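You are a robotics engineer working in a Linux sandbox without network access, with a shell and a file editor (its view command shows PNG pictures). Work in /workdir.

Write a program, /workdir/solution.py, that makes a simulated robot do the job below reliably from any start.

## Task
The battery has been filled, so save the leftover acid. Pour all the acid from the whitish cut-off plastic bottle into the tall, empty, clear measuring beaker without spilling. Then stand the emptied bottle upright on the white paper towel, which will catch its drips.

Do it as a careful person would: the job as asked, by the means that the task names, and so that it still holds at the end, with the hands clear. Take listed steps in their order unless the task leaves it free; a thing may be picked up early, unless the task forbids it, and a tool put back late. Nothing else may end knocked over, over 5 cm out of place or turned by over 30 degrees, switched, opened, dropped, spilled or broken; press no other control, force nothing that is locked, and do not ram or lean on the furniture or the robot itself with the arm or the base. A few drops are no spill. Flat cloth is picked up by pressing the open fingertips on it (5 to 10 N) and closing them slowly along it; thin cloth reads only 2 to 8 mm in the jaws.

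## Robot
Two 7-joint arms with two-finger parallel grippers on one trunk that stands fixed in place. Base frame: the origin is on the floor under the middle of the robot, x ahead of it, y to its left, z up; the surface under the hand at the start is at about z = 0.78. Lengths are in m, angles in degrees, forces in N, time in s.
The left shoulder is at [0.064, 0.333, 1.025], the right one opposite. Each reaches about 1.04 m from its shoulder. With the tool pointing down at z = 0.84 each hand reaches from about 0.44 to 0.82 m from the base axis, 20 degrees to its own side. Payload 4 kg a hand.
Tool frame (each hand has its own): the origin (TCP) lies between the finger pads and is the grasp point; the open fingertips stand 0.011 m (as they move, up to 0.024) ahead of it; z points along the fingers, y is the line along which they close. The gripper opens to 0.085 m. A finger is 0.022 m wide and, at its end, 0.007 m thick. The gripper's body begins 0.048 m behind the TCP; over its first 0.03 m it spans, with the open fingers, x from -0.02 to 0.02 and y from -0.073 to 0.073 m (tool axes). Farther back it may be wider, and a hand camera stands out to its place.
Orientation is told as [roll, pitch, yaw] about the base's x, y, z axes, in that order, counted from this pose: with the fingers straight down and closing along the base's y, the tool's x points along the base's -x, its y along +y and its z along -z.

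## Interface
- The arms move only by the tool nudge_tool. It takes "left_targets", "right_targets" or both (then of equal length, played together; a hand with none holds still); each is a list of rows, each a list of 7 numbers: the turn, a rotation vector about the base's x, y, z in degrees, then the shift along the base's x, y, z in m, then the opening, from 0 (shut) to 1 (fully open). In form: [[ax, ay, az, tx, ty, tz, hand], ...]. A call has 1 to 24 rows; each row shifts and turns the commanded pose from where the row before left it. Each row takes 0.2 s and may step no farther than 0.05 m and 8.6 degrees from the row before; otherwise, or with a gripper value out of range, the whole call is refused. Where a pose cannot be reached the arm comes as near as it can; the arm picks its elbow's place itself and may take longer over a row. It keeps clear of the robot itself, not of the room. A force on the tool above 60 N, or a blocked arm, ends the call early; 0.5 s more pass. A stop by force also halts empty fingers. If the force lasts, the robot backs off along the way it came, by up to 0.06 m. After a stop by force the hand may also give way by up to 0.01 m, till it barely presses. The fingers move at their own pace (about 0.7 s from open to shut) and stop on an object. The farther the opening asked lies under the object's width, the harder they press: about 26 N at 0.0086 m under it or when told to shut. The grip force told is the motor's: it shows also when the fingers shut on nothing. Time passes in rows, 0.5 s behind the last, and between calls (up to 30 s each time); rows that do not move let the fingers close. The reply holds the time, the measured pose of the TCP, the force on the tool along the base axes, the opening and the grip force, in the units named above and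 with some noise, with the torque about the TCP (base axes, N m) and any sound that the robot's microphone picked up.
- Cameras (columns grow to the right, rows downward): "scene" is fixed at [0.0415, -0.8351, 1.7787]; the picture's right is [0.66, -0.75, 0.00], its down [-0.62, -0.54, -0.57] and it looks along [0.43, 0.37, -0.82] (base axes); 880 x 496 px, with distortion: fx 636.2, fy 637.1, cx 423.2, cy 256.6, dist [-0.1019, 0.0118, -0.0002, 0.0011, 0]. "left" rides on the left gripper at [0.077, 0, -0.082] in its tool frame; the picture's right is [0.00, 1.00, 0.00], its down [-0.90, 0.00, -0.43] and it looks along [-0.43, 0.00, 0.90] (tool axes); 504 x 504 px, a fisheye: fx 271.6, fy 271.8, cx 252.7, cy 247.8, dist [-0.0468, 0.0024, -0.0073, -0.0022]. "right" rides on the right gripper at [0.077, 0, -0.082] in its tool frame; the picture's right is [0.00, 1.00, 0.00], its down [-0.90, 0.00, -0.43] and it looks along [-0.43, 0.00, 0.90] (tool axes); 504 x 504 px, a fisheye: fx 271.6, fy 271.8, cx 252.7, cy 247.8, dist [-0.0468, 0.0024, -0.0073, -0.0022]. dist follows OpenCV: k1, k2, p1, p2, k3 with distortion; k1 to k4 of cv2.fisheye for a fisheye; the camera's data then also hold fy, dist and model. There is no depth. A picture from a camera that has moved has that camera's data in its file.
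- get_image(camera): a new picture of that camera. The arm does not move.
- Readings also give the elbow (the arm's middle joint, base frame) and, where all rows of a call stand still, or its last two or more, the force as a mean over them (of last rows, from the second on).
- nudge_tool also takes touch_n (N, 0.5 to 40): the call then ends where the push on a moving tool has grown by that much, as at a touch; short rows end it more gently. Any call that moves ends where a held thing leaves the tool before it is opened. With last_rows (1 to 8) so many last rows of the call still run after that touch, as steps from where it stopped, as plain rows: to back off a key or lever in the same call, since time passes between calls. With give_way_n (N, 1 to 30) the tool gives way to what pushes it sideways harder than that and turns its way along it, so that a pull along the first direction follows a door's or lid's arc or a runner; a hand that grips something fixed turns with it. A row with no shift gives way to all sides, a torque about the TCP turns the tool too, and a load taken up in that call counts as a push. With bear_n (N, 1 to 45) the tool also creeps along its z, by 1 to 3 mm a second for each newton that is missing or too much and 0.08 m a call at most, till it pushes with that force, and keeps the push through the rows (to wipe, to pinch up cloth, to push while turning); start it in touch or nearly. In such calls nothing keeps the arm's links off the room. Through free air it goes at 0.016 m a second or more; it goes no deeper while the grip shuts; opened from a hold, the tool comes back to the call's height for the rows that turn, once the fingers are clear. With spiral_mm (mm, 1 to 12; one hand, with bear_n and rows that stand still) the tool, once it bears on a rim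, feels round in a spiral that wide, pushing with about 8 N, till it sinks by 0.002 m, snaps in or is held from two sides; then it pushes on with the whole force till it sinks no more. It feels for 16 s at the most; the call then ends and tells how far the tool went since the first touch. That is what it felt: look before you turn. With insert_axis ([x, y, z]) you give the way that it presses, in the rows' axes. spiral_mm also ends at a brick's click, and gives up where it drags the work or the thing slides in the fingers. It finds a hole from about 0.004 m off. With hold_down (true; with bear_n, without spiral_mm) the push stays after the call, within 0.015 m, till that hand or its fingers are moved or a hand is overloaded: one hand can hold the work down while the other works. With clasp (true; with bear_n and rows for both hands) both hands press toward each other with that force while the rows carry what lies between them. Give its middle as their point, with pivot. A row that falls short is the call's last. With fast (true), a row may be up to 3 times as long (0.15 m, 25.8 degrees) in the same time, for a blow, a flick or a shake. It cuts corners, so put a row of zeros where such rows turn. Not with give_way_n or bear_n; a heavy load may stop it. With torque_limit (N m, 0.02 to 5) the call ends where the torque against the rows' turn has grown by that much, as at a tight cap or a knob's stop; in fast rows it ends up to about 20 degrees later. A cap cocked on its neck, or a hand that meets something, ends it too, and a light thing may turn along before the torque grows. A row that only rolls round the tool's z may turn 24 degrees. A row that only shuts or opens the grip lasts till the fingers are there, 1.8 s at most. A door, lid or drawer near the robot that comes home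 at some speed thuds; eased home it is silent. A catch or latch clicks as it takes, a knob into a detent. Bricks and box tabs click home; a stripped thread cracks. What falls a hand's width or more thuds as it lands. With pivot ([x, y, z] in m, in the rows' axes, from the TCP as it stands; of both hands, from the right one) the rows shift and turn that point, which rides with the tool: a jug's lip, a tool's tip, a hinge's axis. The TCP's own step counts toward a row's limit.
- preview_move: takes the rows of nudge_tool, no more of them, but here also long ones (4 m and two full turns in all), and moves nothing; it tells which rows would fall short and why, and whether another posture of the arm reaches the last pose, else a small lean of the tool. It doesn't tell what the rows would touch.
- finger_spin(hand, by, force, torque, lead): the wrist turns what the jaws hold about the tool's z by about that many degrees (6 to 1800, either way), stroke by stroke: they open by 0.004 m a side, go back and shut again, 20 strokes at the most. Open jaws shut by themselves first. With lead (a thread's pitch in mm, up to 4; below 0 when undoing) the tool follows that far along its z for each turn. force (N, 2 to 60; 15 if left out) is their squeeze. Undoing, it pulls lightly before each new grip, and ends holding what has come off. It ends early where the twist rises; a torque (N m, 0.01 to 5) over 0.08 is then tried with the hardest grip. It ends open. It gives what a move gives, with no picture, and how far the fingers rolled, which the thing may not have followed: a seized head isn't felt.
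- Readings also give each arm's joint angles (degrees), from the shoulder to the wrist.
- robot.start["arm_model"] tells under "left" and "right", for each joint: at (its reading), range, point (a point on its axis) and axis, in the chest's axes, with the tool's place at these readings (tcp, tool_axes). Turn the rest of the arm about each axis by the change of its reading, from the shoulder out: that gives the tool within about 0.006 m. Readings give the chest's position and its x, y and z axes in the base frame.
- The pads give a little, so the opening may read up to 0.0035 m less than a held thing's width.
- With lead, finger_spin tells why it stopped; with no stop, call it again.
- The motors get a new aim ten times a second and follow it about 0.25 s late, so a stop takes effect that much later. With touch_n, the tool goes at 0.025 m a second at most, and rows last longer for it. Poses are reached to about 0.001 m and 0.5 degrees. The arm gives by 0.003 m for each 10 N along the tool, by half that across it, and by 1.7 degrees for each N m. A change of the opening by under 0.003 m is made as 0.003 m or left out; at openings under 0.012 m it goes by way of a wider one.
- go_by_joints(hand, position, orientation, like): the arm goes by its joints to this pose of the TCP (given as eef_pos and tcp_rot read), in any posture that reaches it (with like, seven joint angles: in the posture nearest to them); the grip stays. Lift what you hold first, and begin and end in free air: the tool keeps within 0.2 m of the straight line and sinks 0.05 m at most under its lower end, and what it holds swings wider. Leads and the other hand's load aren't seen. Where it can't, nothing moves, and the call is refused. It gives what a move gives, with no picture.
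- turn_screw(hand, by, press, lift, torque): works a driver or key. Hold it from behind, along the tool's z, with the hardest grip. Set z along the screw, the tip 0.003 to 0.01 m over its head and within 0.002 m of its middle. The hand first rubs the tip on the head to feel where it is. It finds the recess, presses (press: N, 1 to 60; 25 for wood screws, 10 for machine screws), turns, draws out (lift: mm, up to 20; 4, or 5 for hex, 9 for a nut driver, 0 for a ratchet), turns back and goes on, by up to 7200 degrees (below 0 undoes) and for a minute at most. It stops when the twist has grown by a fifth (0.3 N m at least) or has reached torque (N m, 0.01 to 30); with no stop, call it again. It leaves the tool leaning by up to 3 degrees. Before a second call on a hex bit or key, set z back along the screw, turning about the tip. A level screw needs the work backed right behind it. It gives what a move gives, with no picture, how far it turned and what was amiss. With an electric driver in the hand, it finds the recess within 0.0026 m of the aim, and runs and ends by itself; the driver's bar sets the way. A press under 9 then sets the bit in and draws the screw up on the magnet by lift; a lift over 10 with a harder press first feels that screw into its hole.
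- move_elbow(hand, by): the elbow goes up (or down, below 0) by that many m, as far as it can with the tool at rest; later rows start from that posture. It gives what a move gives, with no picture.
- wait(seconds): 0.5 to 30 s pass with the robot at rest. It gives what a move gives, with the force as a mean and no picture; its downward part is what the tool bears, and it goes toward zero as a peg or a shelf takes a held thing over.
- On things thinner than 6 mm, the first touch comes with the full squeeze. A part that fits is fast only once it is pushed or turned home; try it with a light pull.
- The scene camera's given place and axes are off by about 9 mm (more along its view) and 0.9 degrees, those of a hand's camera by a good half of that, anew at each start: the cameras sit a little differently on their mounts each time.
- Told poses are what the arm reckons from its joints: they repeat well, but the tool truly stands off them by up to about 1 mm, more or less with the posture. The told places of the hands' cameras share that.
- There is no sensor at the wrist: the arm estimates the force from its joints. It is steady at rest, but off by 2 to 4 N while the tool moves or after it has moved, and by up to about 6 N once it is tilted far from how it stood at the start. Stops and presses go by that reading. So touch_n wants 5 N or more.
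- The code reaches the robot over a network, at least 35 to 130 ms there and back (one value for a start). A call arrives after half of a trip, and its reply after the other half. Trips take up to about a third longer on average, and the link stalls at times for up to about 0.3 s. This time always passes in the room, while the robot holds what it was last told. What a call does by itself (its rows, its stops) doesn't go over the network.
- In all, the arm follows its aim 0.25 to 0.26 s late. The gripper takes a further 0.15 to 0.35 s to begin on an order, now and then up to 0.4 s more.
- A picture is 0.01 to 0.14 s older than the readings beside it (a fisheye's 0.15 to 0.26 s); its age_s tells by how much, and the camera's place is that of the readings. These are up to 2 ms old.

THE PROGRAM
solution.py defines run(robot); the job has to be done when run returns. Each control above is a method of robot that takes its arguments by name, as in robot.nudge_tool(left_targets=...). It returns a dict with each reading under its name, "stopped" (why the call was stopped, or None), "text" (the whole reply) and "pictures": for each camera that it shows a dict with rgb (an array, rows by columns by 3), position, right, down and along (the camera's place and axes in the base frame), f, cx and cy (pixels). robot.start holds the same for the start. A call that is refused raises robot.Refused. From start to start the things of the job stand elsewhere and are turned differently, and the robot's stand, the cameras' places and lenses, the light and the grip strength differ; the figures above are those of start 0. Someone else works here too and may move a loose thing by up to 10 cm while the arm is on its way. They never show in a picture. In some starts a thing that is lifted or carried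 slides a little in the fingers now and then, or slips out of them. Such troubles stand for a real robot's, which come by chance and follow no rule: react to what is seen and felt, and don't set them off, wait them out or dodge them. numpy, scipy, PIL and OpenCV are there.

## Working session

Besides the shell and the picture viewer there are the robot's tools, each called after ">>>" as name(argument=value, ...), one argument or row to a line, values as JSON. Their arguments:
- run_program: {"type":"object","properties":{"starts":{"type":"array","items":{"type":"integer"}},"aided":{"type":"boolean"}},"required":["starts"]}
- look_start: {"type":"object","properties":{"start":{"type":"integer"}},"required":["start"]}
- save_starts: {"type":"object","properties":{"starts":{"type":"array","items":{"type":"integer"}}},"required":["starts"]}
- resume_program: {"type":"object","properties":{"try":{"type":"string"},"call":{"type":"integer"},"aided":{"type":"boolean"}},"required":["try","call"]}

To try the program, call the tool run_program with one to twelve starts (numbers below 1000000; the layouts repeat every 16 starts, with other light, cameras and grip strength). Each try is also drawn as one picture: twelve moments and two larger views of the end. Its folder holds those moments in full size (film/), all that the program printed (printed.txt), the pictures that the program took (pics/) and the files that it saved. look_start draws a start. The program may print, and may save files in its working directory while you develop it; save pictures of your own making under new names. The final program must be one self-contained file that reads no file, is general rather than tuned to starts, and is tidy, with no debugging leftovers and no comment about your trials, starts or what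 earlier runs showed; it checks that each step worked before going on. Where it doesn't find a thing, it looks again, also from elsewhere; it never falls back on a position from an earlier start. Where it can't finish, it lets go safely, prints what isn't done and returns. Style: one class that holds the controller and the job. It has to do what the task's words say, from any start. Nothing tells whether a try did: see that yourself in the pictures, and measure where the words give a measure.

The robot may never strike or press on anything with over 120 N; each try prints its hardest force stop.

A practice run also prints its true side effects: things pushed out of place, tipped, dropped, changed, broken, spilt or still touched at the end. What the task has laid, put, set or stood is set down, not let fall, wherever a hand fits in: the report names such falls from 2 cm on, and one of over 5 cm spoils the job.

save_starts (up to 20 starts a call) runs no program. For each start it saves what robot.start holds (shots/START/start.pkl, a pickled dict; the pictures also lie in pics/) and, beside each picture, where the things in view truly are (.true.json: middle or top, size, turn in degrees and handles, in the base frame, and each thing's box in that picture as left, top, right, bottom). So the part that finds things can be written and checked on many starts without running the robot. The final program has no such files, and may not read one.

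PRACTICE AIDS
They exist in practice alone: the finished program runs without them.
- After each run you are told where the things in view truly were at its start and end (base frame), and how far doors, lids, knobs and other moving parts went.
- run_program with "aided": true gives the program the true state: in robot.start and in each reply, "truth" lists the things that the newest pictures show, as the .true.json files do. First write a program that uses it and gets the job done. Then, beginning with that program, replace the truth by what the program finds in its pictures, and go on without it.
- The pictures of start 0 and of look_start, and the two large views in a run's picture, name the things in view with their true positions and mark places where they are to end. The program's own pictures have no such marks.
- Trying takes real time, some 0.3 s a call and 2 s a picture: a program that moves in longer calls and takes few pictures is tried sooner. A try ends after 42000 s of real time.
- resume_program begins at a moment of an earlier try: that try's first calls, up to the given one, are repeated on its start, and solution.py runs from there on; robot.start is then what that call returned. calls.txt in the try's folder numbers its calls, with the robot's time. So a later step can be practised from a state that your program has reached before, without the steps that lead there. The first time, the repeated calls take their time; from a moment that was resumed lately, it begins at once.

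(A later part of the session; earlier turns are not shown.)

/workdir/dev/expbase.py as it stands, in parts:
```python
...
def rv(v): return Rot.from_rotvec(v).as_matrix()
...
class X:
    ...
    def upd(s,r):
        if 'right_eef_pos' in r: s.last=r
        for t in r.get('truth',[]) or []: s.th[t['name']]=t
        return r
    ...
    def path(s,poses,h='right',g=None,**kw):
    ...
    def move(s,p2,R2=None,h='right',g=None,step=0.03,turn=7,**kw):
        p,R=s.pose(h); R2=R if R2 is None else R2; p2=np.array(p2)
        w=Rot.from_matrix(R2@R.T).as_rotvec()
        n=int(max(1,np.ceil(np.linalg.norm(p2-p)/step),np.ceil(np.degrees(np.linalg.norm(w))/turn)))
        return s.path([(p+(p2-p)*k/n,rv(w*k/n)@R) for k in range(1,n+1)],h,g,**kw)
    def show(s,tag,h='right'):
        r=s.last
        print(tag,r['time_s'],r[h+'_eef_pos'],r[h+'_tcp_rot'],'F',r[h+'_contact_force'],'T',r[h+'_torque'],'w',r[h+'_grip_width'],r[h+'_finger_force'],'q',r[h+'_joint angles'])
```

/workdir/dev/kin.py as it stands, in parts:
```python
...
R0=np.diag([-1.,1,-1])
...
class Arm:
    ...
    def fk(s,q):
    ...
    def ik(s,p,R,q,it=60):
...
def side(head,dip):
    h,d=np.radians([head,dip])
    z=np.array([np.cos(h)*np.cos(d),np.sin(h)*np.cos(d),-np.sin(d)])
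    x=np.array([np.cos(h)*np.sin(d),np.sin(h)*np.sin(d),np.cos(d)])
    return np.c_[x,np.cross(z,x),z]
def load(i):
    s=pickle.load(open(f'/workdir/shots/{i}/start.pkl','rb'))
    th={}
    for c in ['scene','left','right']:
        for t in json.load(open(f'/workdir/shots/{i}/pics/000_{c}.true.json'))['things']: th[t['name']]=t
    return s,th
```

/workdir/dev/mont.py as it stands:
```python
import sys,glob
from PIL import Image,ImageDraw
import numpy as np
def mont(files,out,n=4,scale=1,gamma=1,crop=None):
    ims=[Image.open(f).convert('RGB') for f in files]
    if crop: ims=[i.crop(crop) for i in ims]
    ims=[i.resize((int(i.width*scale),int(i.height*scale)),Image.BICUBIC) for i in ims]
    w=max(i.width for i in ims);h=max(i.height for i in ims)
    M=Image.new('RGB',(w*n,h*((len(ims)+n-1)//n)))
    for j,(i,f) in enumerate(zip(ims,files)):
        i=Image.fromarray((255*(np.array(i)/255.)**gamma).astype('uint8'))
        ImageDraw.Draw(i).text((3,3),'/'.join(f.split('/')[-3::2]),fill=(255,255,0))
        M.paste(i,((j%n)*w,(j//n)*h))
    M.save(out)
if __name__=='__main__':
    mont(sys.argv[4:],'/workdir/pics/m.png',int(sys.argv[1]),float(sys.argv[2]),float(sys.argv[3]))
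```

View /workdir/pics/m1.png

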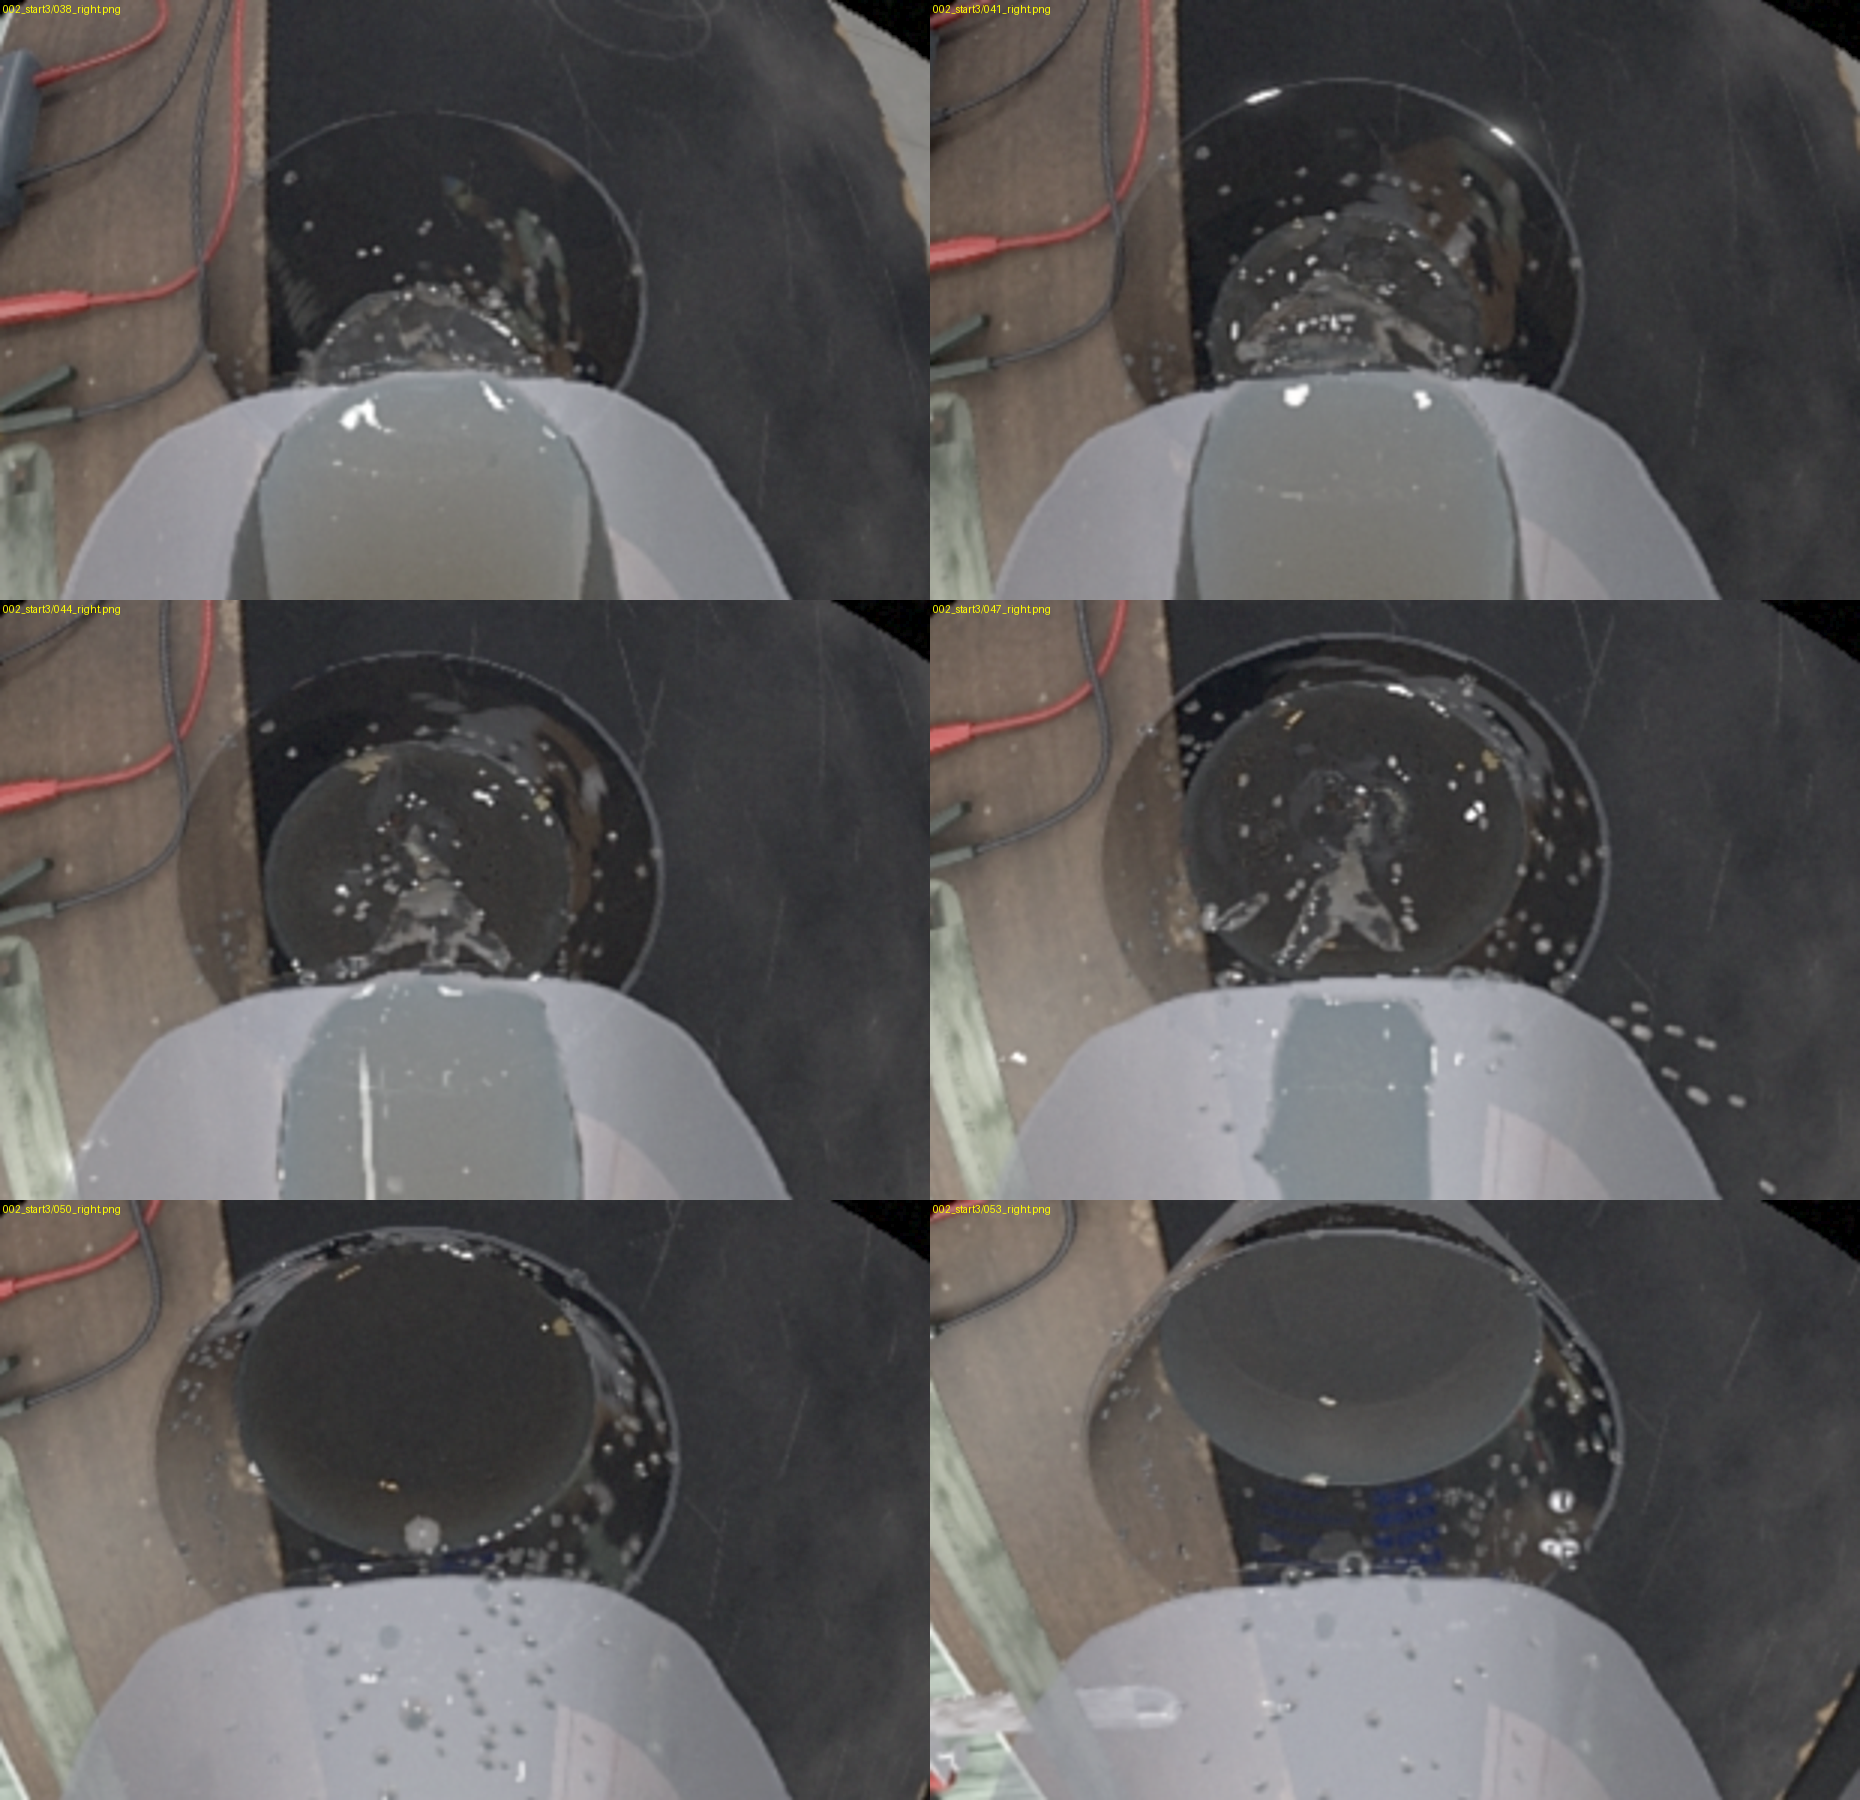

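View /workdir/pics/m2.png

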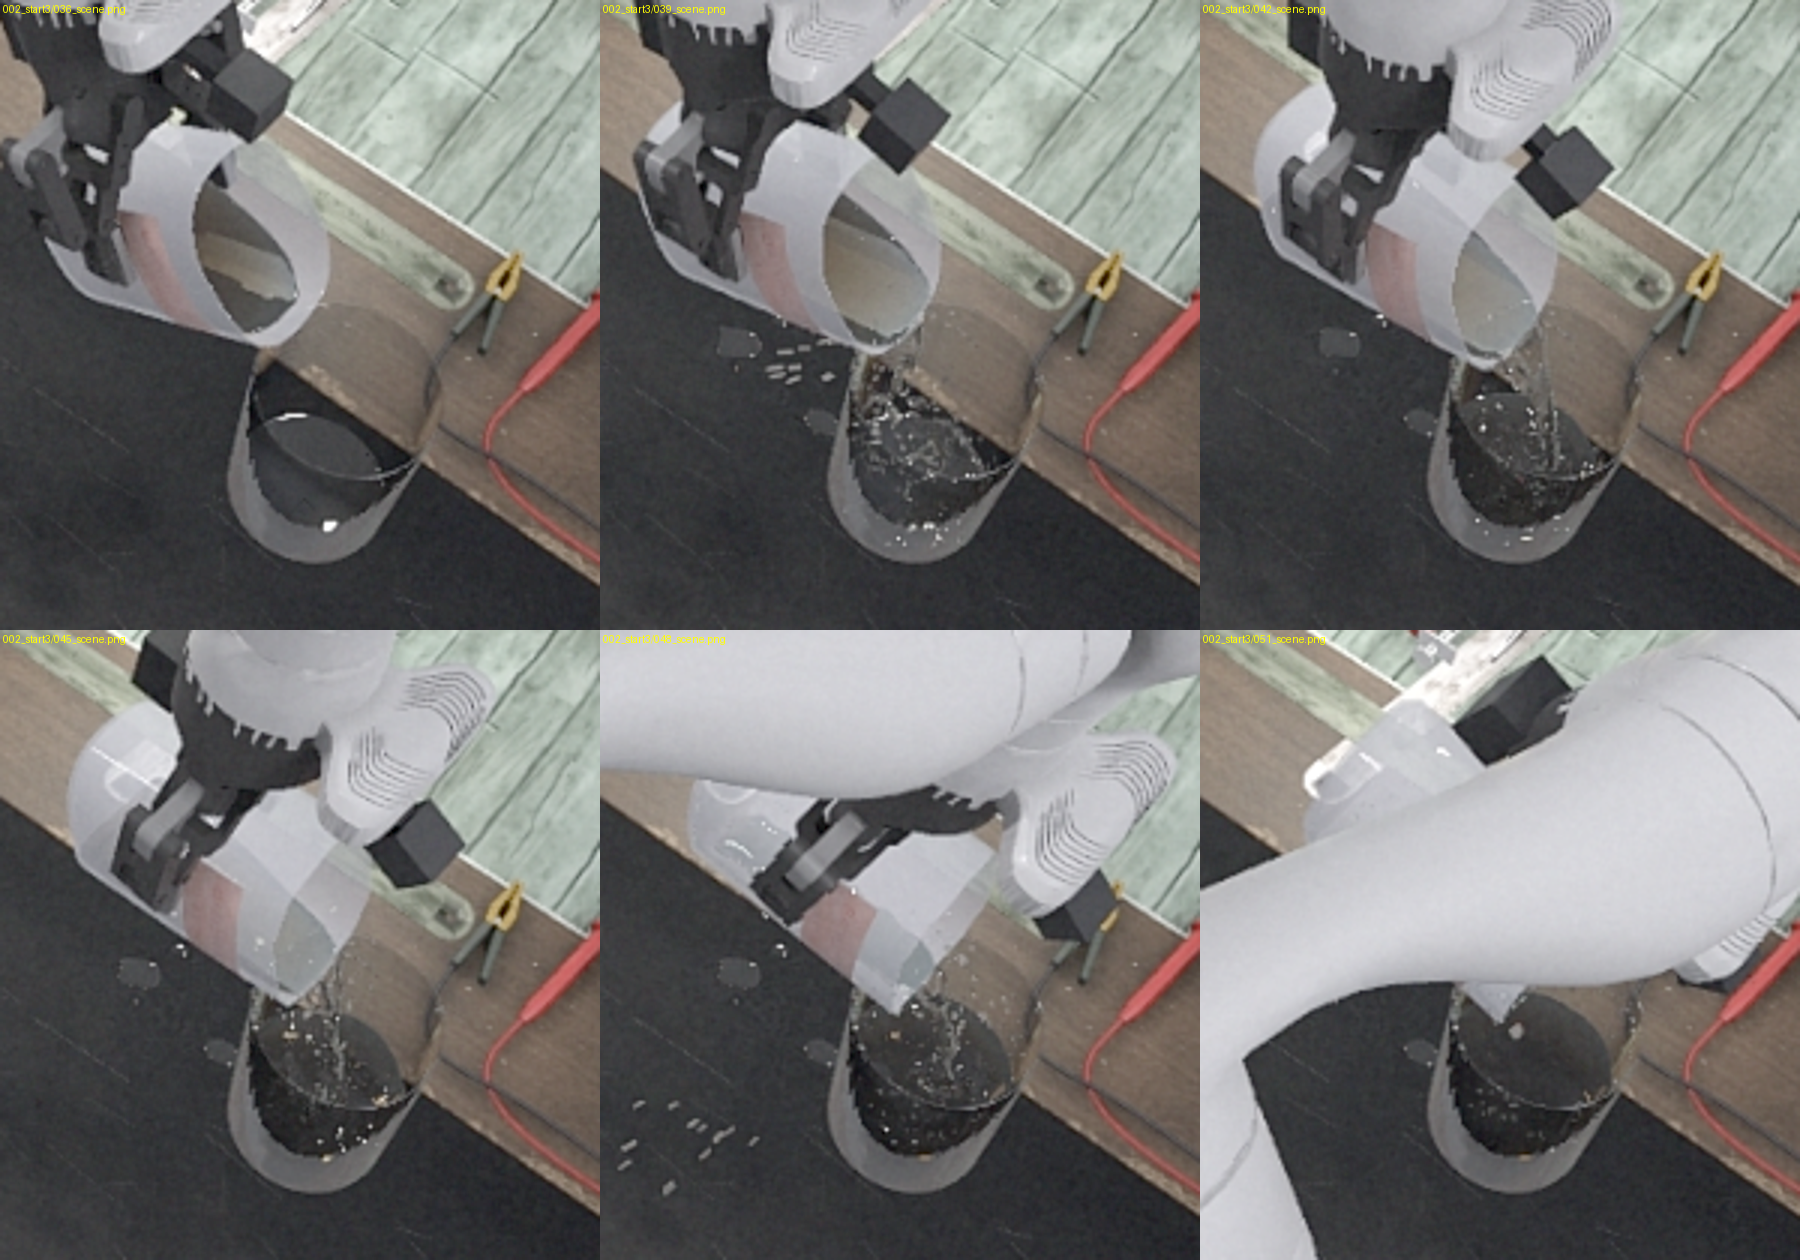

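```bash
cd /workdir/dev; cat > exp2.py <<'E'
def run(robot):
    x=X(robot); x.g['right']=0.063/0.085
    x.upd(robot.get_image(camera='scene'))
    b=x.th['cut-off plastic bottle']; k=x.th['tall measuring beaker']
    B=np.array(b['centre']); head=b['yaw']
    if np.sin(np.radians(head))>0: head-=180
    e=np.array([np.cos(np.radians(head)),np.sin(np.radians(head)),0]); y=np.cross([0,0,1],e)
    p,R=x.pose()
    lip=B+0.049*e+[0,0,0.062]
    lt=R.T@(lip-p); K=np.array(k['centre'])
    def pose(th):
        Rr=rv(y*np.radians(th))@R
        d=np.interp(th,*DD)
        z=np.interp(th,[0,40,90],[0.03,0.03,0]) if th<40 else max(0,(0.044-d)/np.tan(np.radians(th)))+GAP
        if th<40: z=np.interp(th,[0,40],[0.03,(0.044-np.interp(40,*DD))/np.tan(np.radians(40))+GAP])
        L=K-d*e; L[2]=0.9+z
        return L-Rr@lt,Rr
    x.move(*pose(0),step=0.015)
    for seg in SEGS:
        x.path([pose(t) for t in seg]); x.show('tilt %d'%seg[-1])
        x.upd(robot.get_image(camera='right')); x.upd(robot.get_image(camera='scene'))
    x.path([pose(t) for t in np.arange(110,-1,-5)])
    p,R=x.pose()
    x.move(p-0.1*e+[0,0,0.05],R)
    x.upd(robot.get_image(camera='scene'))
E
mk(){ cat expbase.py > ../solution.py; echo "$1" >> ../solution.py; cat exp2.py >> ../solution.py; }
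mk "DD=([0,40,55,125],[0.075,0.015,0.0,0.0]);GAP=0.007;SEGS=[np.arange(2,41,2),np.arange(41,61,1),np.arange(61,71,1),np.arange(71,81,1),np.arange(81,91,1),np.arange(91,115,1)]"
```

```text
(no output)
```

>>> resume_program(
  try="002_start3",
  call=23,
  aided=true,
)

```text
start 3: the program ran to its end; ended at 71 s after 23 calls; force stops 0; side effects: acid jug is still touched; picture: runs/003_start3/film.png
truly, at the start (base frame, m): cut-off plastic bottle middle [0.486, -0.399, 0.843], turned 86.0 degrees; tall measuring beaker middle [0.467, -0.655, 0.84], turned -180.0 degrees; white paper towel middle [0.38, -0.13, 0.781], its own corners [[0.318, -0.065, 0.783], [0.318, -0.195, 0.784], [0.442, -0.195, 0.78], [0.442, -0.066, 0.782]], 100% lying open; tarnished steel ruler middle [0.618, -0.5, 0.781], turned -91.0 degrees; white business card middle [0.568, -0.193, 0.78], turned 0.0 degrees; blue and yellow business card middle [0.568, -0.249, 0.78], turned 0.0 degrees
truly, at the end (base frame, m): cut-off plastic bottle middle [0.482, -0.431, 0.918], turned 86.0 degrees; tall measuring beaker middle [0.467, -0.655, 0.84], turned -180.0 degrees; white paper towel middle [0.38, -0.13, 0.781], its own corners [[0.318, -0.065, 0.783], [0.318, -0.195, 0.784], [0.442, -0.195, 0.78], [0.442, -0.066, 0.782]], 100% lying open; tarnished steel ruler middle [0.618, -0.5, 0.781], turned -91.0 degrees; blue and yellow business card middle [0.568, -0.249, 0.78], turned 0.0 degrees; wide syringe plunger middle [0.7, -0.459, 0.788], slid to -0.0 (shut 0.0, open 0.042); bright steel ruler middle [0.698, -0.481, 0.78], turned 172.0 degrees; wide syringe middle [0.733, -0.461, 0.787], turned -4.0 degrees; white business card middle [0.568, -0.193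, 0.78], turned 0.0 degrees; red precision screwdriver middle [0.753, -0.42, 0.787], turned -158.0 degrees; chrome tweezers middle [0.753, -0.487, 0.785], turned 0.0 degrees; tweezers arm middle [0.758, -0.493, 0.785], turned to -0.0 degrees (shut 0.0, open 5.0); voltmeter clip middle [0.622, -0.67, 0.785], turned 5.0 degrees; rubber cell cap middle [0.767, -0.335, 0.784], turned -90.0 degrees; voltmeter clip jaw middle [0.621, -0.68, 0.785], turned to -0.0 degrees (shut 0.0, open 27.0); thin syringe middle [0.773, -0.369, 0.784], turned -164.0 degrees
truly, parts that move: wide syringe plunger slides from 0 (shut) to 42 (open) mm: -0 at the start, -0 to -0 on the way, -0 at the end; tweezers arm turns from 0 (shut) to 5 (open) degrees: -0 at the start, -0 to -0 on the way, -0 at the end; voltmeter clip jaw turns from 0 (shut) to 27 (open) degrees: -0 at the start, -0 to -0 on the way, -0 at the end; thin syringe plunger slides from 0 (shut) to 57 (open) mm: -0 at the start, -0 to -0 on the way, -0 at the end; voltmeter dial turns from 0 (shut) to 55 (open) degrees: 0 at the start, 0 to 0 on the way, 0 at the end
tilt 40 45.9 [0.4754, -0.5522, 0.9335] [-0.3, 35.0, 86.0] F [-0.3, -0.2, -2.4] T [0.34, 0.01, 0.03] w 0.0675 22.2 q [-0.4, 27.5, 8.1, 104.8, -139.6, -52.9, 67.2]
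tilt 60 50.5 [0.4726, -0.5706, 0.9539] [-0.1, 15.0, 86.0] F [-0.3, 0.1, -2.8] T [0.15, -0.09, 0.02] w 0.0675 22.0 q [-20.6, 24.4, 0.7, 95.2, -163.2, -57.0, 98.5]
tilt 70 53.2 [0.4734, -0.5753, 0.96] [-0.2, 4.9, 86.2] F [-0.1, -0.9, -1.1] T [0.14, -0.1, -0.08] w 0.0675 22.1 q [-39.1, 27.2, -16.9, 88.9, -166.3, -63.6, 104.3]
tilt 80 55.8 [0.4717, -0.5829, 0.9648] [0.1, -5.3, 85.9] F [0.5, 0.2, -1.5] T [0.01, 0.14, 0.1] w 0.0681 21.8 q [-58.2, 35.3, -40.5, 81.8, -162.1, -72.6, 103.0]
tilt 90 58.5 [0.4723, -0.593, 0.9681] [0.0, -15.3, 85.9] F [0.2, -0.7, 0.1] T [0.18, 0.13, 0.02] w 0.0681 21.1 q [-67.2, 44.8, -54.3, 74.2, -159.5, -81.4, 102.9]
tilt 114 63.9 [0.4694, -0.6232, 0.9885] [-0.4, -39.0, 86.4] F [0.7, -0.2, -0.8] T [0.09, 0.01, 0.1] w 0.0681 21.1 q [-71.7, 63.6, -68.7, 51.6, -160.8, -103.7, 106.0]
```

```bash
cd /workdir/dev; ls ../runs ../runs/003_start3/pics; python3 -c "
from mont import *
d='../runs/003_start3/pics/'
mont(sorted(glob.glob(d+'*_scene.png'))[-7:]+['../runs/002_start3/pics/054_scene.png'],'../pics/m2.png',4,2.2,0.65,(430,260,650,480))
"
```

```text
../runs:
002_start3
003_start3

../runs/003_start3/pics:
028_right.json
028_right.png
029_scene.json
029_scene.png
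033_right.json
033_right.png
034_scene.json
034_scene.png
036_right.json
036_right.png
037_scene.json
037_scene.png
039_right.json
039_right.png
040_scene.json
040_scene.png
042_right.json
042_right.png
043_scene.json
043_scene.png
045_right.json
045_right.png
046_scene.json
046_scene.png
049_right.json
049_right.png
050_scene.json
050_scene.png
054_scene.json
054_scene.png
```

View /workdir/pics/m2.png

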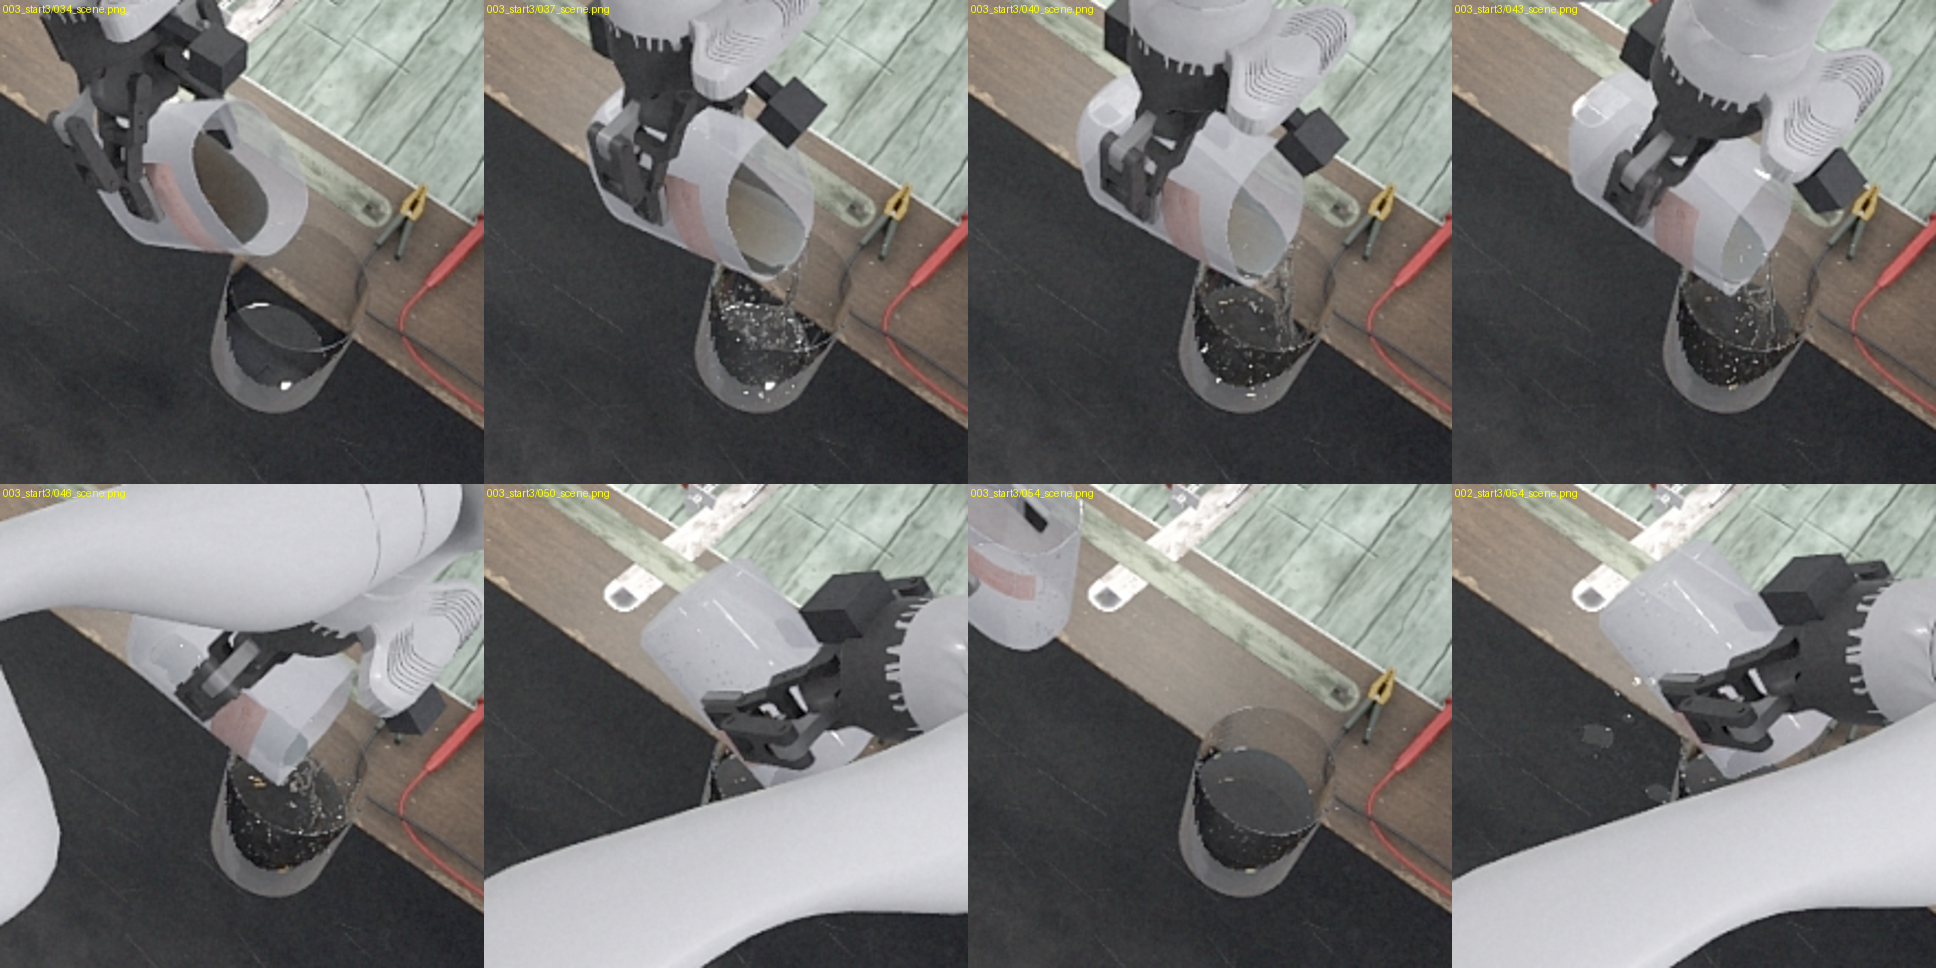

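```bash
cd /workdir/dev; cat > a2.py <<'E'
from kin import *
import re
np.set_printoptions(precision=1,suppress=True,linewidth=150)
s,th=load(3); a=Arm(s,'right')
rows=[]
for l in open('../runs/002_start3/printed.txt'):
    m=re.match(r'(.*?) ([\d.]+) (\[.*?\]) (\[.*?\]) F .* q (\[.*\])',l)
    if m: rows.append((m[1],np.array(eval(m[3])),Rot.from_euler('xyz',eval(m[4]),degrees=True).as_matrix()@R0,np.radians(eval(m[5]))))
for r0,r1 in zip(rows,rows[1:]):
    if np.abs(r0[3]-r1[3]).max()<0.03: continue
    q=r0[3]; w=Rot.from_matrix(r1[2]@r0[2].T).as_rotvec()
    for t in np.linspace(0,1,30)[1:]:
        q,ok=a.ik(r0[1]+t*(r1[1]-r0[1]),rv(w*t)@r0[2],q)
    print(r1[0],ok,np.degrees(r1[3]),np.degrees(q-r1[3]), 'elbow',1000*a.fk(r1[3])[2][3], 1000*(a.fk(r1[3])[0]-r1[1]))
E
python3 a2.py
```

```text
at True [  37.3   64.8   14.8   92.1 -133.7  -80.1   27.4] [-0.   0.  -0.  -0.1  0.   0.   0. ] elbow [ 366.7 -103.4 1202.5] [-0.6 -0.2  0.3]
lift True [  37.3   62.2   14.7   92.9 -133.3  -81.    28.5] [ 0.1  0.   0.2  0.  -0.1  0.1  0.1] elbow [ 360.  -108.5 1219.7] [ 0.1  0.1 -0.3]
carry True [  27.1   59.6   21.5  106.  -120.7  -65.    23.7] [-0.1  0.  -0.1 -0.   0.1  0.  -0. ] elbow [ 386.7 -169.4 1235.8] [-0.4 -0.   0.5]
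tilt 40 True [   1.7   28.4    7.5  105.9 -139.1  -52.6   63.7] [ 0.6  0.1  0.8  0.  -0.4  0.2  0.3] elbow [ 260.8 -329.5 1394.6] [ 0.1 -0.3  0.5]
tilt 50 True [  -8.7   25.5    2.5  101.8 -150.2  -53.5   78.8] [ 0.2  0.   0.3  0.  -0.2  0.1  0.2] elbow [ 238.4 -362.8 1404.5] [0.5 0.1 0.3]
tilt 60 True [ -17.9   24.1    0.    97.4 -162.3  -56.    94.6] [-1.2  0.  -1.8 -0.1  0.8 -0.1 -0.8] elbow [ 221.7 -388.  1408.9] [-0.6 -0.5 -0.1]
tilt 70 True [ -36.4   26.3  -15.7   90.9 -167.1  -62.7  102.3] [ 8.3 -0.9 12.3  0.3 -6.1  0.8  5.4] elbow [ 205.4 -444.3 1402.8] [-0.4 -0.4  0.4]
tilt 80 True [ -54.4   32.4  -36.1   84.2 -165.3  -70.7  103.5] [10.  -3.1 17.3  0.3 -9.7  1.3  8.4] elbow [ 183.9 -514.6 1382.1] [0.1 0.7 0.2]
tilt 90 True [ -67.2   43.5  -55.4   75.7 -160.2  -81.   101.4] [  7.   -5.5  16.9   0.3 -11.5   2.2   9.3] elbow [ 163.1 -596.7 1333.7] [-0.  -0.   0.1]
tilt 100 True [ -71.4   52.4  -64.6   67.4 -158.7  -90.3  101.6] [ 2.  -3.1  7.9  0.1 -5.7  1.4  4.4] elbow [ 156.5 -645.5 1286.2] [0.  0.3 0.7]
tilt 115 True [ -71.8   63.6  -70.3   51.9 -161.3 -104.3  103.9] [ 0.7 -1.7  4.7 -0.  -3.4  0.6  2.3] elbow [ 167.5 -688.5 1217.3] [-0.2  0.1  0.3]
back True [  -2.8   61.6  -23.4  104.9 -100.5  -98.1   11. ] [-0.8  0.3 -1.2 -0.1  0.5 -1.1 -0.1] elbow [ 428.1 -354.  1227.2] [-0.1  0.3 -0.7]
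over True [  52.    70.7   -9.1   65.8 -143.7 -116.2   17.2] [-1.   0.2 -2.2 -0.1  1.2 -0.8 -1.2] elbow [ 308.6  -20.8 1164.9] [ 0.  -0.2 -0.2]
down True [  51.9   72.6   -9.1   65.1 -143.6 -115.    16.3] [ 0.1 -0.1  0.2 -0.  -0.1  0.1  0.1] elbow [ 311.8  -17.8 1151.7] [ 0.3 -0.6  0. ]
```

```bash
cd /workdir/dev; cat > a3.py <<'E'
from kin import *
import sys
s,th=load(3); a=Arm(s,'right')
S=np.array([0.06,-0.33,1.025])
def elbow_up(p,R,flip=False):
    W=p-0.3095*R[:,2]; d=W-S; L=np.linalg.norm(d)
    if not 0.25<L<0.73: return None
    q1=np.arctan2(d[1],d[0]); el=np.arctan2(d[2],np.hypot(*d[:2]))
    q2=np.pi/2-el-np.arccos((0.4208**2+L*L-0.3143**2)/(2*0.4208*L))
    q4=np.pi-np.arccos((0.4208**2+0.3143**2-L*L)/(2*0.4208*0.3143))
    q=np.array([q1,q2,0,q4,0,0,0]); R4=a.fk(q)[1]
    M=R4.T@R
    e=Rot.from_matrix(M).as_euler('ZYZ')
    q[4:]=[-e[0],-e[1],-e[2]]
    if (q[5]<0)!=flip: q[4:]=[q[4]+np.pi,-q[5],q[6]+np.pi]
    q=(q+np.pi)%(2*np.pi)-np.pi
    return q
def pour(K,head,dip,psi,tmax=108):
    R=side(head,dip); h=np.radians(head); e=np.array([np.cos(h),np.sin(h),0])
    pd=np.array([np.cos(h+np.radians(psi)),np.sin(h+np.radians(psi)),0]); ax=np.cross([0,0,1],pd)
    lt=R.T@(0.012*e+0.05*pd+[0,0,0.063]); out=[]
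    for t in np.linspace(0,tmax,19):
        Rr=rv(ax*np.radians(t))@R
        d=np.interp(t,[0,30,45],[0.10,0.07,0]); z=np.interp(t,[0,30,45,60,90],[0.02,0.04,0.05,0.032,0.008])
        L=np.r_[K,0.9+z]-d*pd; out.append((L-Rr@lt,Rr))
    return out
lim0=a.lim.copy(); a.lim=a.lim.copy(); a.lim[[0,2,4,6]]=[-9,9]; a.lim[5]=[-2.6,2.6]
def track(ps,q):
    Q=[]
    for p,R in ps:
        q,ok=a.ik(p,R,q,12)
        if not ok: return None
        Q.append(q)
    return np.degrees(Q)
if __name__=='__main__':
  for K in [(0.242,-0.451),(0.288,-0.459),(0.467,-0.43),(0.33,-0.63),(0.336,-0.674),(0.518,-0.596),(0.467,-0.655),(0.448,-0.739),(0.45,-0.83),(0.2,-0.4)]:
    for psi in (0,-45,45):
      print(K,'psi',psi)
      for head in range(-135,-40,15):
        ps=pour(K,head,15,psi); q=elbow_up(*ps[0])
        if q is None: continue
        Q=track(ps,q)
        if Q is None: continue
        W=np.array([p-0.3095*R[:,2] for p,R in ps])
        if np.abs(Q[:,5]).max()>117: continue
        print('   ',head,' '.join('%4d..%4d'%(lo,hi) for lo,hi in zip(Q.min(0),Q.max(0))),'rate %.1f'%(np.abs(np.diff(Q,axis=0)).max()/6),'Wx %.2f'%W[:,0].max())
E
python3 a3.py
```

```text
(0.242, -0.451) psi 0
    -135  -30..  21   -7..  64   -5..  35   83.. 132  -31..  23   54.. 104 -167.. -52 rate 2.1 Wx 0.57
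    -120  -21..  33   -7..  61   -5..  43   94.. 130  -28..  25   56..  96 -169.. -40 rate 2.1 Wx 0.47
    -105   -8..  46   -9..  59   -4..  55  105.. 130  -26..  27   57..  88 -172.. -27 rate 2.1 Wx 0.36
    -90    7..  61  -14..  57   -4..  78  116.. 136  -25..  28   58..  88 -177..  -7 rate 3.6 Wx 0.24
    -75   45..  78  -36..  57   -3..  90  118.. 143    8..  29   61..  79  177.. 297 rate 2.1 Wx 0.28
(0.242, -0.451) psi -45
(0.242, -0.451) psi 45
    -135  -38..  31   26..  60  -13..   0   99.. 110   -1..  13   87.. 101 -175.. -65 rate 1.5 Wx 0.46
    -120  -27..  44   22..  58   -9..   0  101.. 118    3..  16   82.. 100 -176.. -57 rate 1.7 Wx 0.48
    -105  -15..  58   18..  57   -7..   0  105.. 128    8..  20   75..  98 -179.. -49 rate 1.9 Wx 0.48
    -90   -1..  75   13..  58   -7..   4  109.. 137   12..  23   65..  95  177.. 317 rate 2.1 Wx 0.47
(0.288, -0.459) psi 0
    -135  -43..  19    0..  68   -7..  15   72.. 127  -36..  26   54.. 110 -163.. -56 rate 2.1 Wx 0.61
    -120  -36..  30    0..  63   -6..  20   86.. 124  -32..  29   56.. 100 -165.. -45 rate 2.0 Wx 0.52
    -105  -27..  42   -1..  60   -5..  29  100.. 124  -29..  31   56..  91 -169.. -34 rate 2.0 Wx 0.41
    -90  -14..  55   -4..  57   -5..  42  113.. 130  -26..  34   55..  84 -175.. -22 rate 2.1 Wx 0.29
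    -75    2..  70  -10..  57   -4..  63  112.. 139  -25..  35   54..  91  177.. 356 rate 2.5 Wx 0.32
(0.288, -0.459) psi -45
(0.288, -0.459) psi 45
    -135  -38..  28   31..  62  -18..   0   90.. 101   -1..  16   91.. 105 -172.. -70 rate 1.4 Wx 0.51
    -120  -29..  39   27..  59  -14..   0   92.. 111    4..  19   86.. 105 -174.. -61 rate 1.6 Wx 0.53
    -105  -18..  52   23..  57   -9..   0   95.. 122    9..  24   78.. 104 -178.. -52 rate 1.8 Wx 0.53
    -90   -7..  66   18..  57   -7..   0  100.. 134   14..  28   67.. 100  176.. 316 rate 2.1 Wx 0.51
(0.467, -0.43) psi 0
    -105  -51..  33   21..  72  -28..   0   60..  98  -21..  43   60.. 110 -149.. -70 rate 1.3 Wx 0.59
    -90  -44..  41   19..  64  -22..   0   83.. 101  -19..  46   61..  96 -156.. -59 rate 1.3 Wx 0.47
    -75  -36..  50   15..  59  -15..   0   85.. 113  -17..  52   56..  84 -166.. -47 rate 1.8 Wx 0.50
    -60  -27..  59   10..  57   -7..   0   81.. 128  -16..  61   48..  92  178.. 325 rate 2.7 Wx 0.53
(0.467, -0.43) psi -45
    -105   12..  23    9..  78   -5..   2   44.. 143   49.. 123   33.. 111 -277..-135 rate 2.8 Wx 0.68
    -60  -68..  47    3..  58  -35..   2  108.. 142   70.. 258    9..  78 -335..-167 rate 7.1 Wx 0.35
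(0.467, -0.43) psi 45
(0.33, -0.63) psi 0
    -135  -82..   2   19..  68  -23..   0   70.. 100  -23..  42   60.. 105 -152.. -64 rate 1.4 Wx 0.66
    -120  -75..  11   16..  62  -17..   0   91.. 106  -21..  46   59..  92 -160.. -53 rate 1.5 Wx 0.56
    -105  -66..  20   12..  58   -8..   0   87.. 119  -19..  52   54..  86 -171.. -41 rate 2.1 Wx 0.45
    -90  -55..  30    6..  57   -6..   4   83.. 135  -18..  62   45..  93  173.. 333 rate 3.0 Wx 0.33
(0.33, -0.63) psi -45
(0.33, -0.63) psi 45
    -105  -34..  25   26..  58  -12..   0   72.. 132   26..  52   68.. 114  172.. 322 rate 2.3 Wx 0.57
(0.336, -0.674) psi 0
    -135  -86..  -1   23..  69  -29..   0   68..  94  -17..  46   63.. 104 -150.. -69 rate 1.2 Wx 0.66
    -120  -79..   6   20..  62  -23..   0   83.. 103  -16..  51   61..  90 -159.. -57 rate 1.4 Wx 0.57
    -105  -71..  14   15..  58  -16..   0   78.. 117  -14..  58   53..  89 -171.. -45 rate 2.2 Wx 0.46
    -90  -62..  22    9..  58   -6..   0   74.. 136  -14..  71   43..  97  169.. 329 rate 3.3 Wx 0.34
(0.336, -0.674) psi -45
    -135  -37.. -10    9..  75   -5..   2   51.. 142   52.. 144   27.. 105 -285..-136 rate 3.2 Wx 0.71
    -120  -71..  -3    8..  67  -21..   2   75.. 144   59.. 191   18..  92 -307..-147 rate 4.1 Wx 0.64
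    -105 -119..   3    7..  61  -62..   1   96.. 141   67.. 219   11..  82 -307..-158 rate 5.4 Wx 0.55
    -90 -133..  10    6..  57  -83..   0  116.. 139   77.. 215   -2..  76 -283..-173 rate 5.3 Wx 0.44
(0.336, -0.674) psi 45
(0.518, -0.596) psi 0
    -105  -59..  17   33..  69  -37..   0   65..  82   -5..  55   70..  98 -145.. -74 rate 1.1 Wx 0.64
    -90  -54..  22   28..  61  -32..   0   57..  99   -4..  63   62..  94 -157.. -61 rate 1.7 Wx 0.52
    -75  -48..  27   22..  57  -27..   0   50.. 119   -3..  75   50.. 104 -174.. -48 rate 2.6 Wx 0.55
    -60  -41..  30   15..  60  -17..   0   44.. 140   -3..  96   34.. 112  160.. 327 rate 4.2 Wx 0.58
(0.518, -0.596) psi -45
    -105  -47..   9   18..  78  -27..   0   43.. 130   59.. 159   17.. 101 -281..-128 rate 3.8 Wx 0.73
    -90  -82..  14   17..  67  -60..   0   73.. 128   67.. 167   11..  87 -262..-143 rate 3.8 Wx 0.62
    -75  -95..  19   16..  60  -72..   0   97.. 124   79.. 152    3..  77 -227..-158 rate 3.0 Wx 0.51
    -60  -97..  23   15..  57  -68..   0  114.. 130   95.. 156  -18..  74 -217..-176 rate 2.7 Wx 0.40
    -45  -98..  23   15..  60  -78..   0  103.. 144  115.. 197  -37..  82  121.. 165 rate 2.7 Wx 0.30
(0.518, -0.596) psi 45
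(0.467, -0.655) psi 0
    -120  -71..   6   34..  73  -38..   0   57..  78   -6..  53   70.. 105 -140.. -78 rate 1.1 Wx 0.70
    -105  -65..  12   30..  64  -34..   0   63..  92   -6..  58   66..  90 -153.. -66 rate 1.4 Wx 0.59
    -90  -60..  18   24..  58  -29..   0   56.. 111   -4..  68   55..  98 -167.. -53 rate 2.1 Wx 0.47
    -75  -53..  22   17..  57  -20..   0   50.. 132   -4..  85   42.. 107  171.. 320 rate 3.3 Wx 0.50
(0.467, -0.655) psi -45
    -120  -40..  -1   18..  84  -14..   0   28.. 130   57.. 147   22.. 108 -279..-121 rate 3.5 Wx 0.77
    -105  -78..   4   17..  71  -46..   0   64.. 131   63.. 170   14..  92 -278..-138 rate 4.3 Wx 0.68
    -90 -101..  10   16..  63  -70..   0   89.. 127   74.. 162    9..  81 -245..-152 rate 3.3 Wx 0.57
    -75 -107..  14   15..  58  -71..   0  111.. 128   87.. 153   -8..  75 -221..-169 rate 2.9 Wx 0.46
    -60 -108..  16   14..  58  -74..   0  109.. 138  105.. 181  -27..  77  128.. 170 rate 2.8 Wx 0.35
(0.467, -0.655) psi 45
(0.448, -0.739) psi 0
    -120  -73..   0   38..  71  -39..   0   54..  76   -1..  58   73..  98 -141.. -75 rate 1.1 Wx 0.68
    -105  -67..   4   32..  62  -35..   0   45..  95    0..  66   64.. 101 -155.. -63 rate 1.7 Wx 0.57
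    -90  -62..   7   25..  58  -30..   0   36.. 117    0..  80   50.. 111 -173.. -49 rate 2.6 Wx 0.45
(0.448, -0.739) psi -45
    -120  -68..  -8   21..  82  -32..   0   35.. 124   61.. 155   15.. 101 -273..-122 rate 4.1 Wx 0.75
    -105  -97..  -3   21..  69  -61..   0   69.. 122   69.. 156    9..  86 -247..-139 rate 3.8 Wx 0.66
    -90 -107..   0   20..  61  -66..   0   95.. 119   83.. 134   -1..  76 -208..-155 rate 2.6 Wx 0.55
    -75 -104..   3   19..  57  -55..   0  107.. 126  100.. 142  -26..  73 -203..-174 rate 2.1 Wx 0.44
    -60 -108..   0   18..  59  -69..   0   95.. 141  121.. 186  -41..  83  135.. 167 rate 2.2 Wx 0.33
(0.448, -0.739) psi 45
(0.45, -0.83) psi 0
    -120  -67..  -9   45..  72  -41..   0   16..  67    6..  64   77.. 111 -137.. -73 rate 1.8 Wx 0.68
(0.45, -0.83) psi -45
    -120  -84.. -15   28..  87  -46..   0   21.. 111   64.. 142    9..  98 -246..-112 rate 4.4 Wx 0.75
    -105  -74.. -11   27..  70  -17..   0   65.. 109   72..  77  -21..  81 -171..-135 rate 1.3 Wx 0.66
    -90 -109..  -9   27..  61  -77..   0   93.. 108   50..  92    7..  72 -160..-111 rate 2.0 Wx 0.56
    -75  -87.. -10   25..  57  -24..   0   91.. 119  113.. 129  -48..  72 -193..-173 rate 1.7 Wx 0.44
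    -60 -101.. -17   25..  58  -58..   0   76.. 136  139.. 182  -55..  85  143.. 170 rate 2.1 Wx 0.33
(0.45, -0.83) psi 45
    -45  -85..   0   24..  59    0..  63   78.. 137 -186..-140  -56..  86 -170..-140 rate 2.2 Wx 0.55
(0.2, -0.4) psi 0
    -135    0..  28  -26..  63   -3..  52   86.. 140  -14..  16   54.. 103 -171.. -81 rate 1.8 Wx 0.53
    -120   11..  41  -25..  61   -3..  61   94.. 137  -11..  18   57..  97 -172.. -73 rate 1.9 Wx 0.43
    -105   24..  55  -29..  59   -3..  69  103.. 137   -4..  19   60..  91 -174.. -72 rate 1.8 Wx 0.32
    -90   41..  70  -39..  58   -3..  71  111.. 138    5..  19   63..  84 -176.. -80 rate 1.6 Wx 0.20
    -75   60..  86  -54..  57   -2..  66  118.. 141   15..  19   67..  80 -178.. -92 rate 1.8 Wx 0.23
(0.2, -0.4) psi -45
(0.2, -0.4) psi 45
    -135  -31..  39   21..  60   -9..   0  100.. 117   -5..   6   84..  95 -178.. -64 rate 1.4 Wx 0.42
    -120  -19..  53   18..  58   -7..   0  108.. 121   -1..   8   82..  95 -178.. -58 rate 1.5 Wx 0.44
    -105   -6..  67   16..  57   -7..   0  114.. 127    2..  11   78..  94 -179.. -52 rate 1.7 Wx 0.44
    -90    7..  84   12..  57   -6..   7  118.. 134    5..  13   72..  92  179.. 313 rate 1.8 Wx 0.43
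    -75   23.. 102    8..  57   -6..  15  122.. 141    2..  14   65..  89  179.. 319 rate 1.9 Wx 0.40
```

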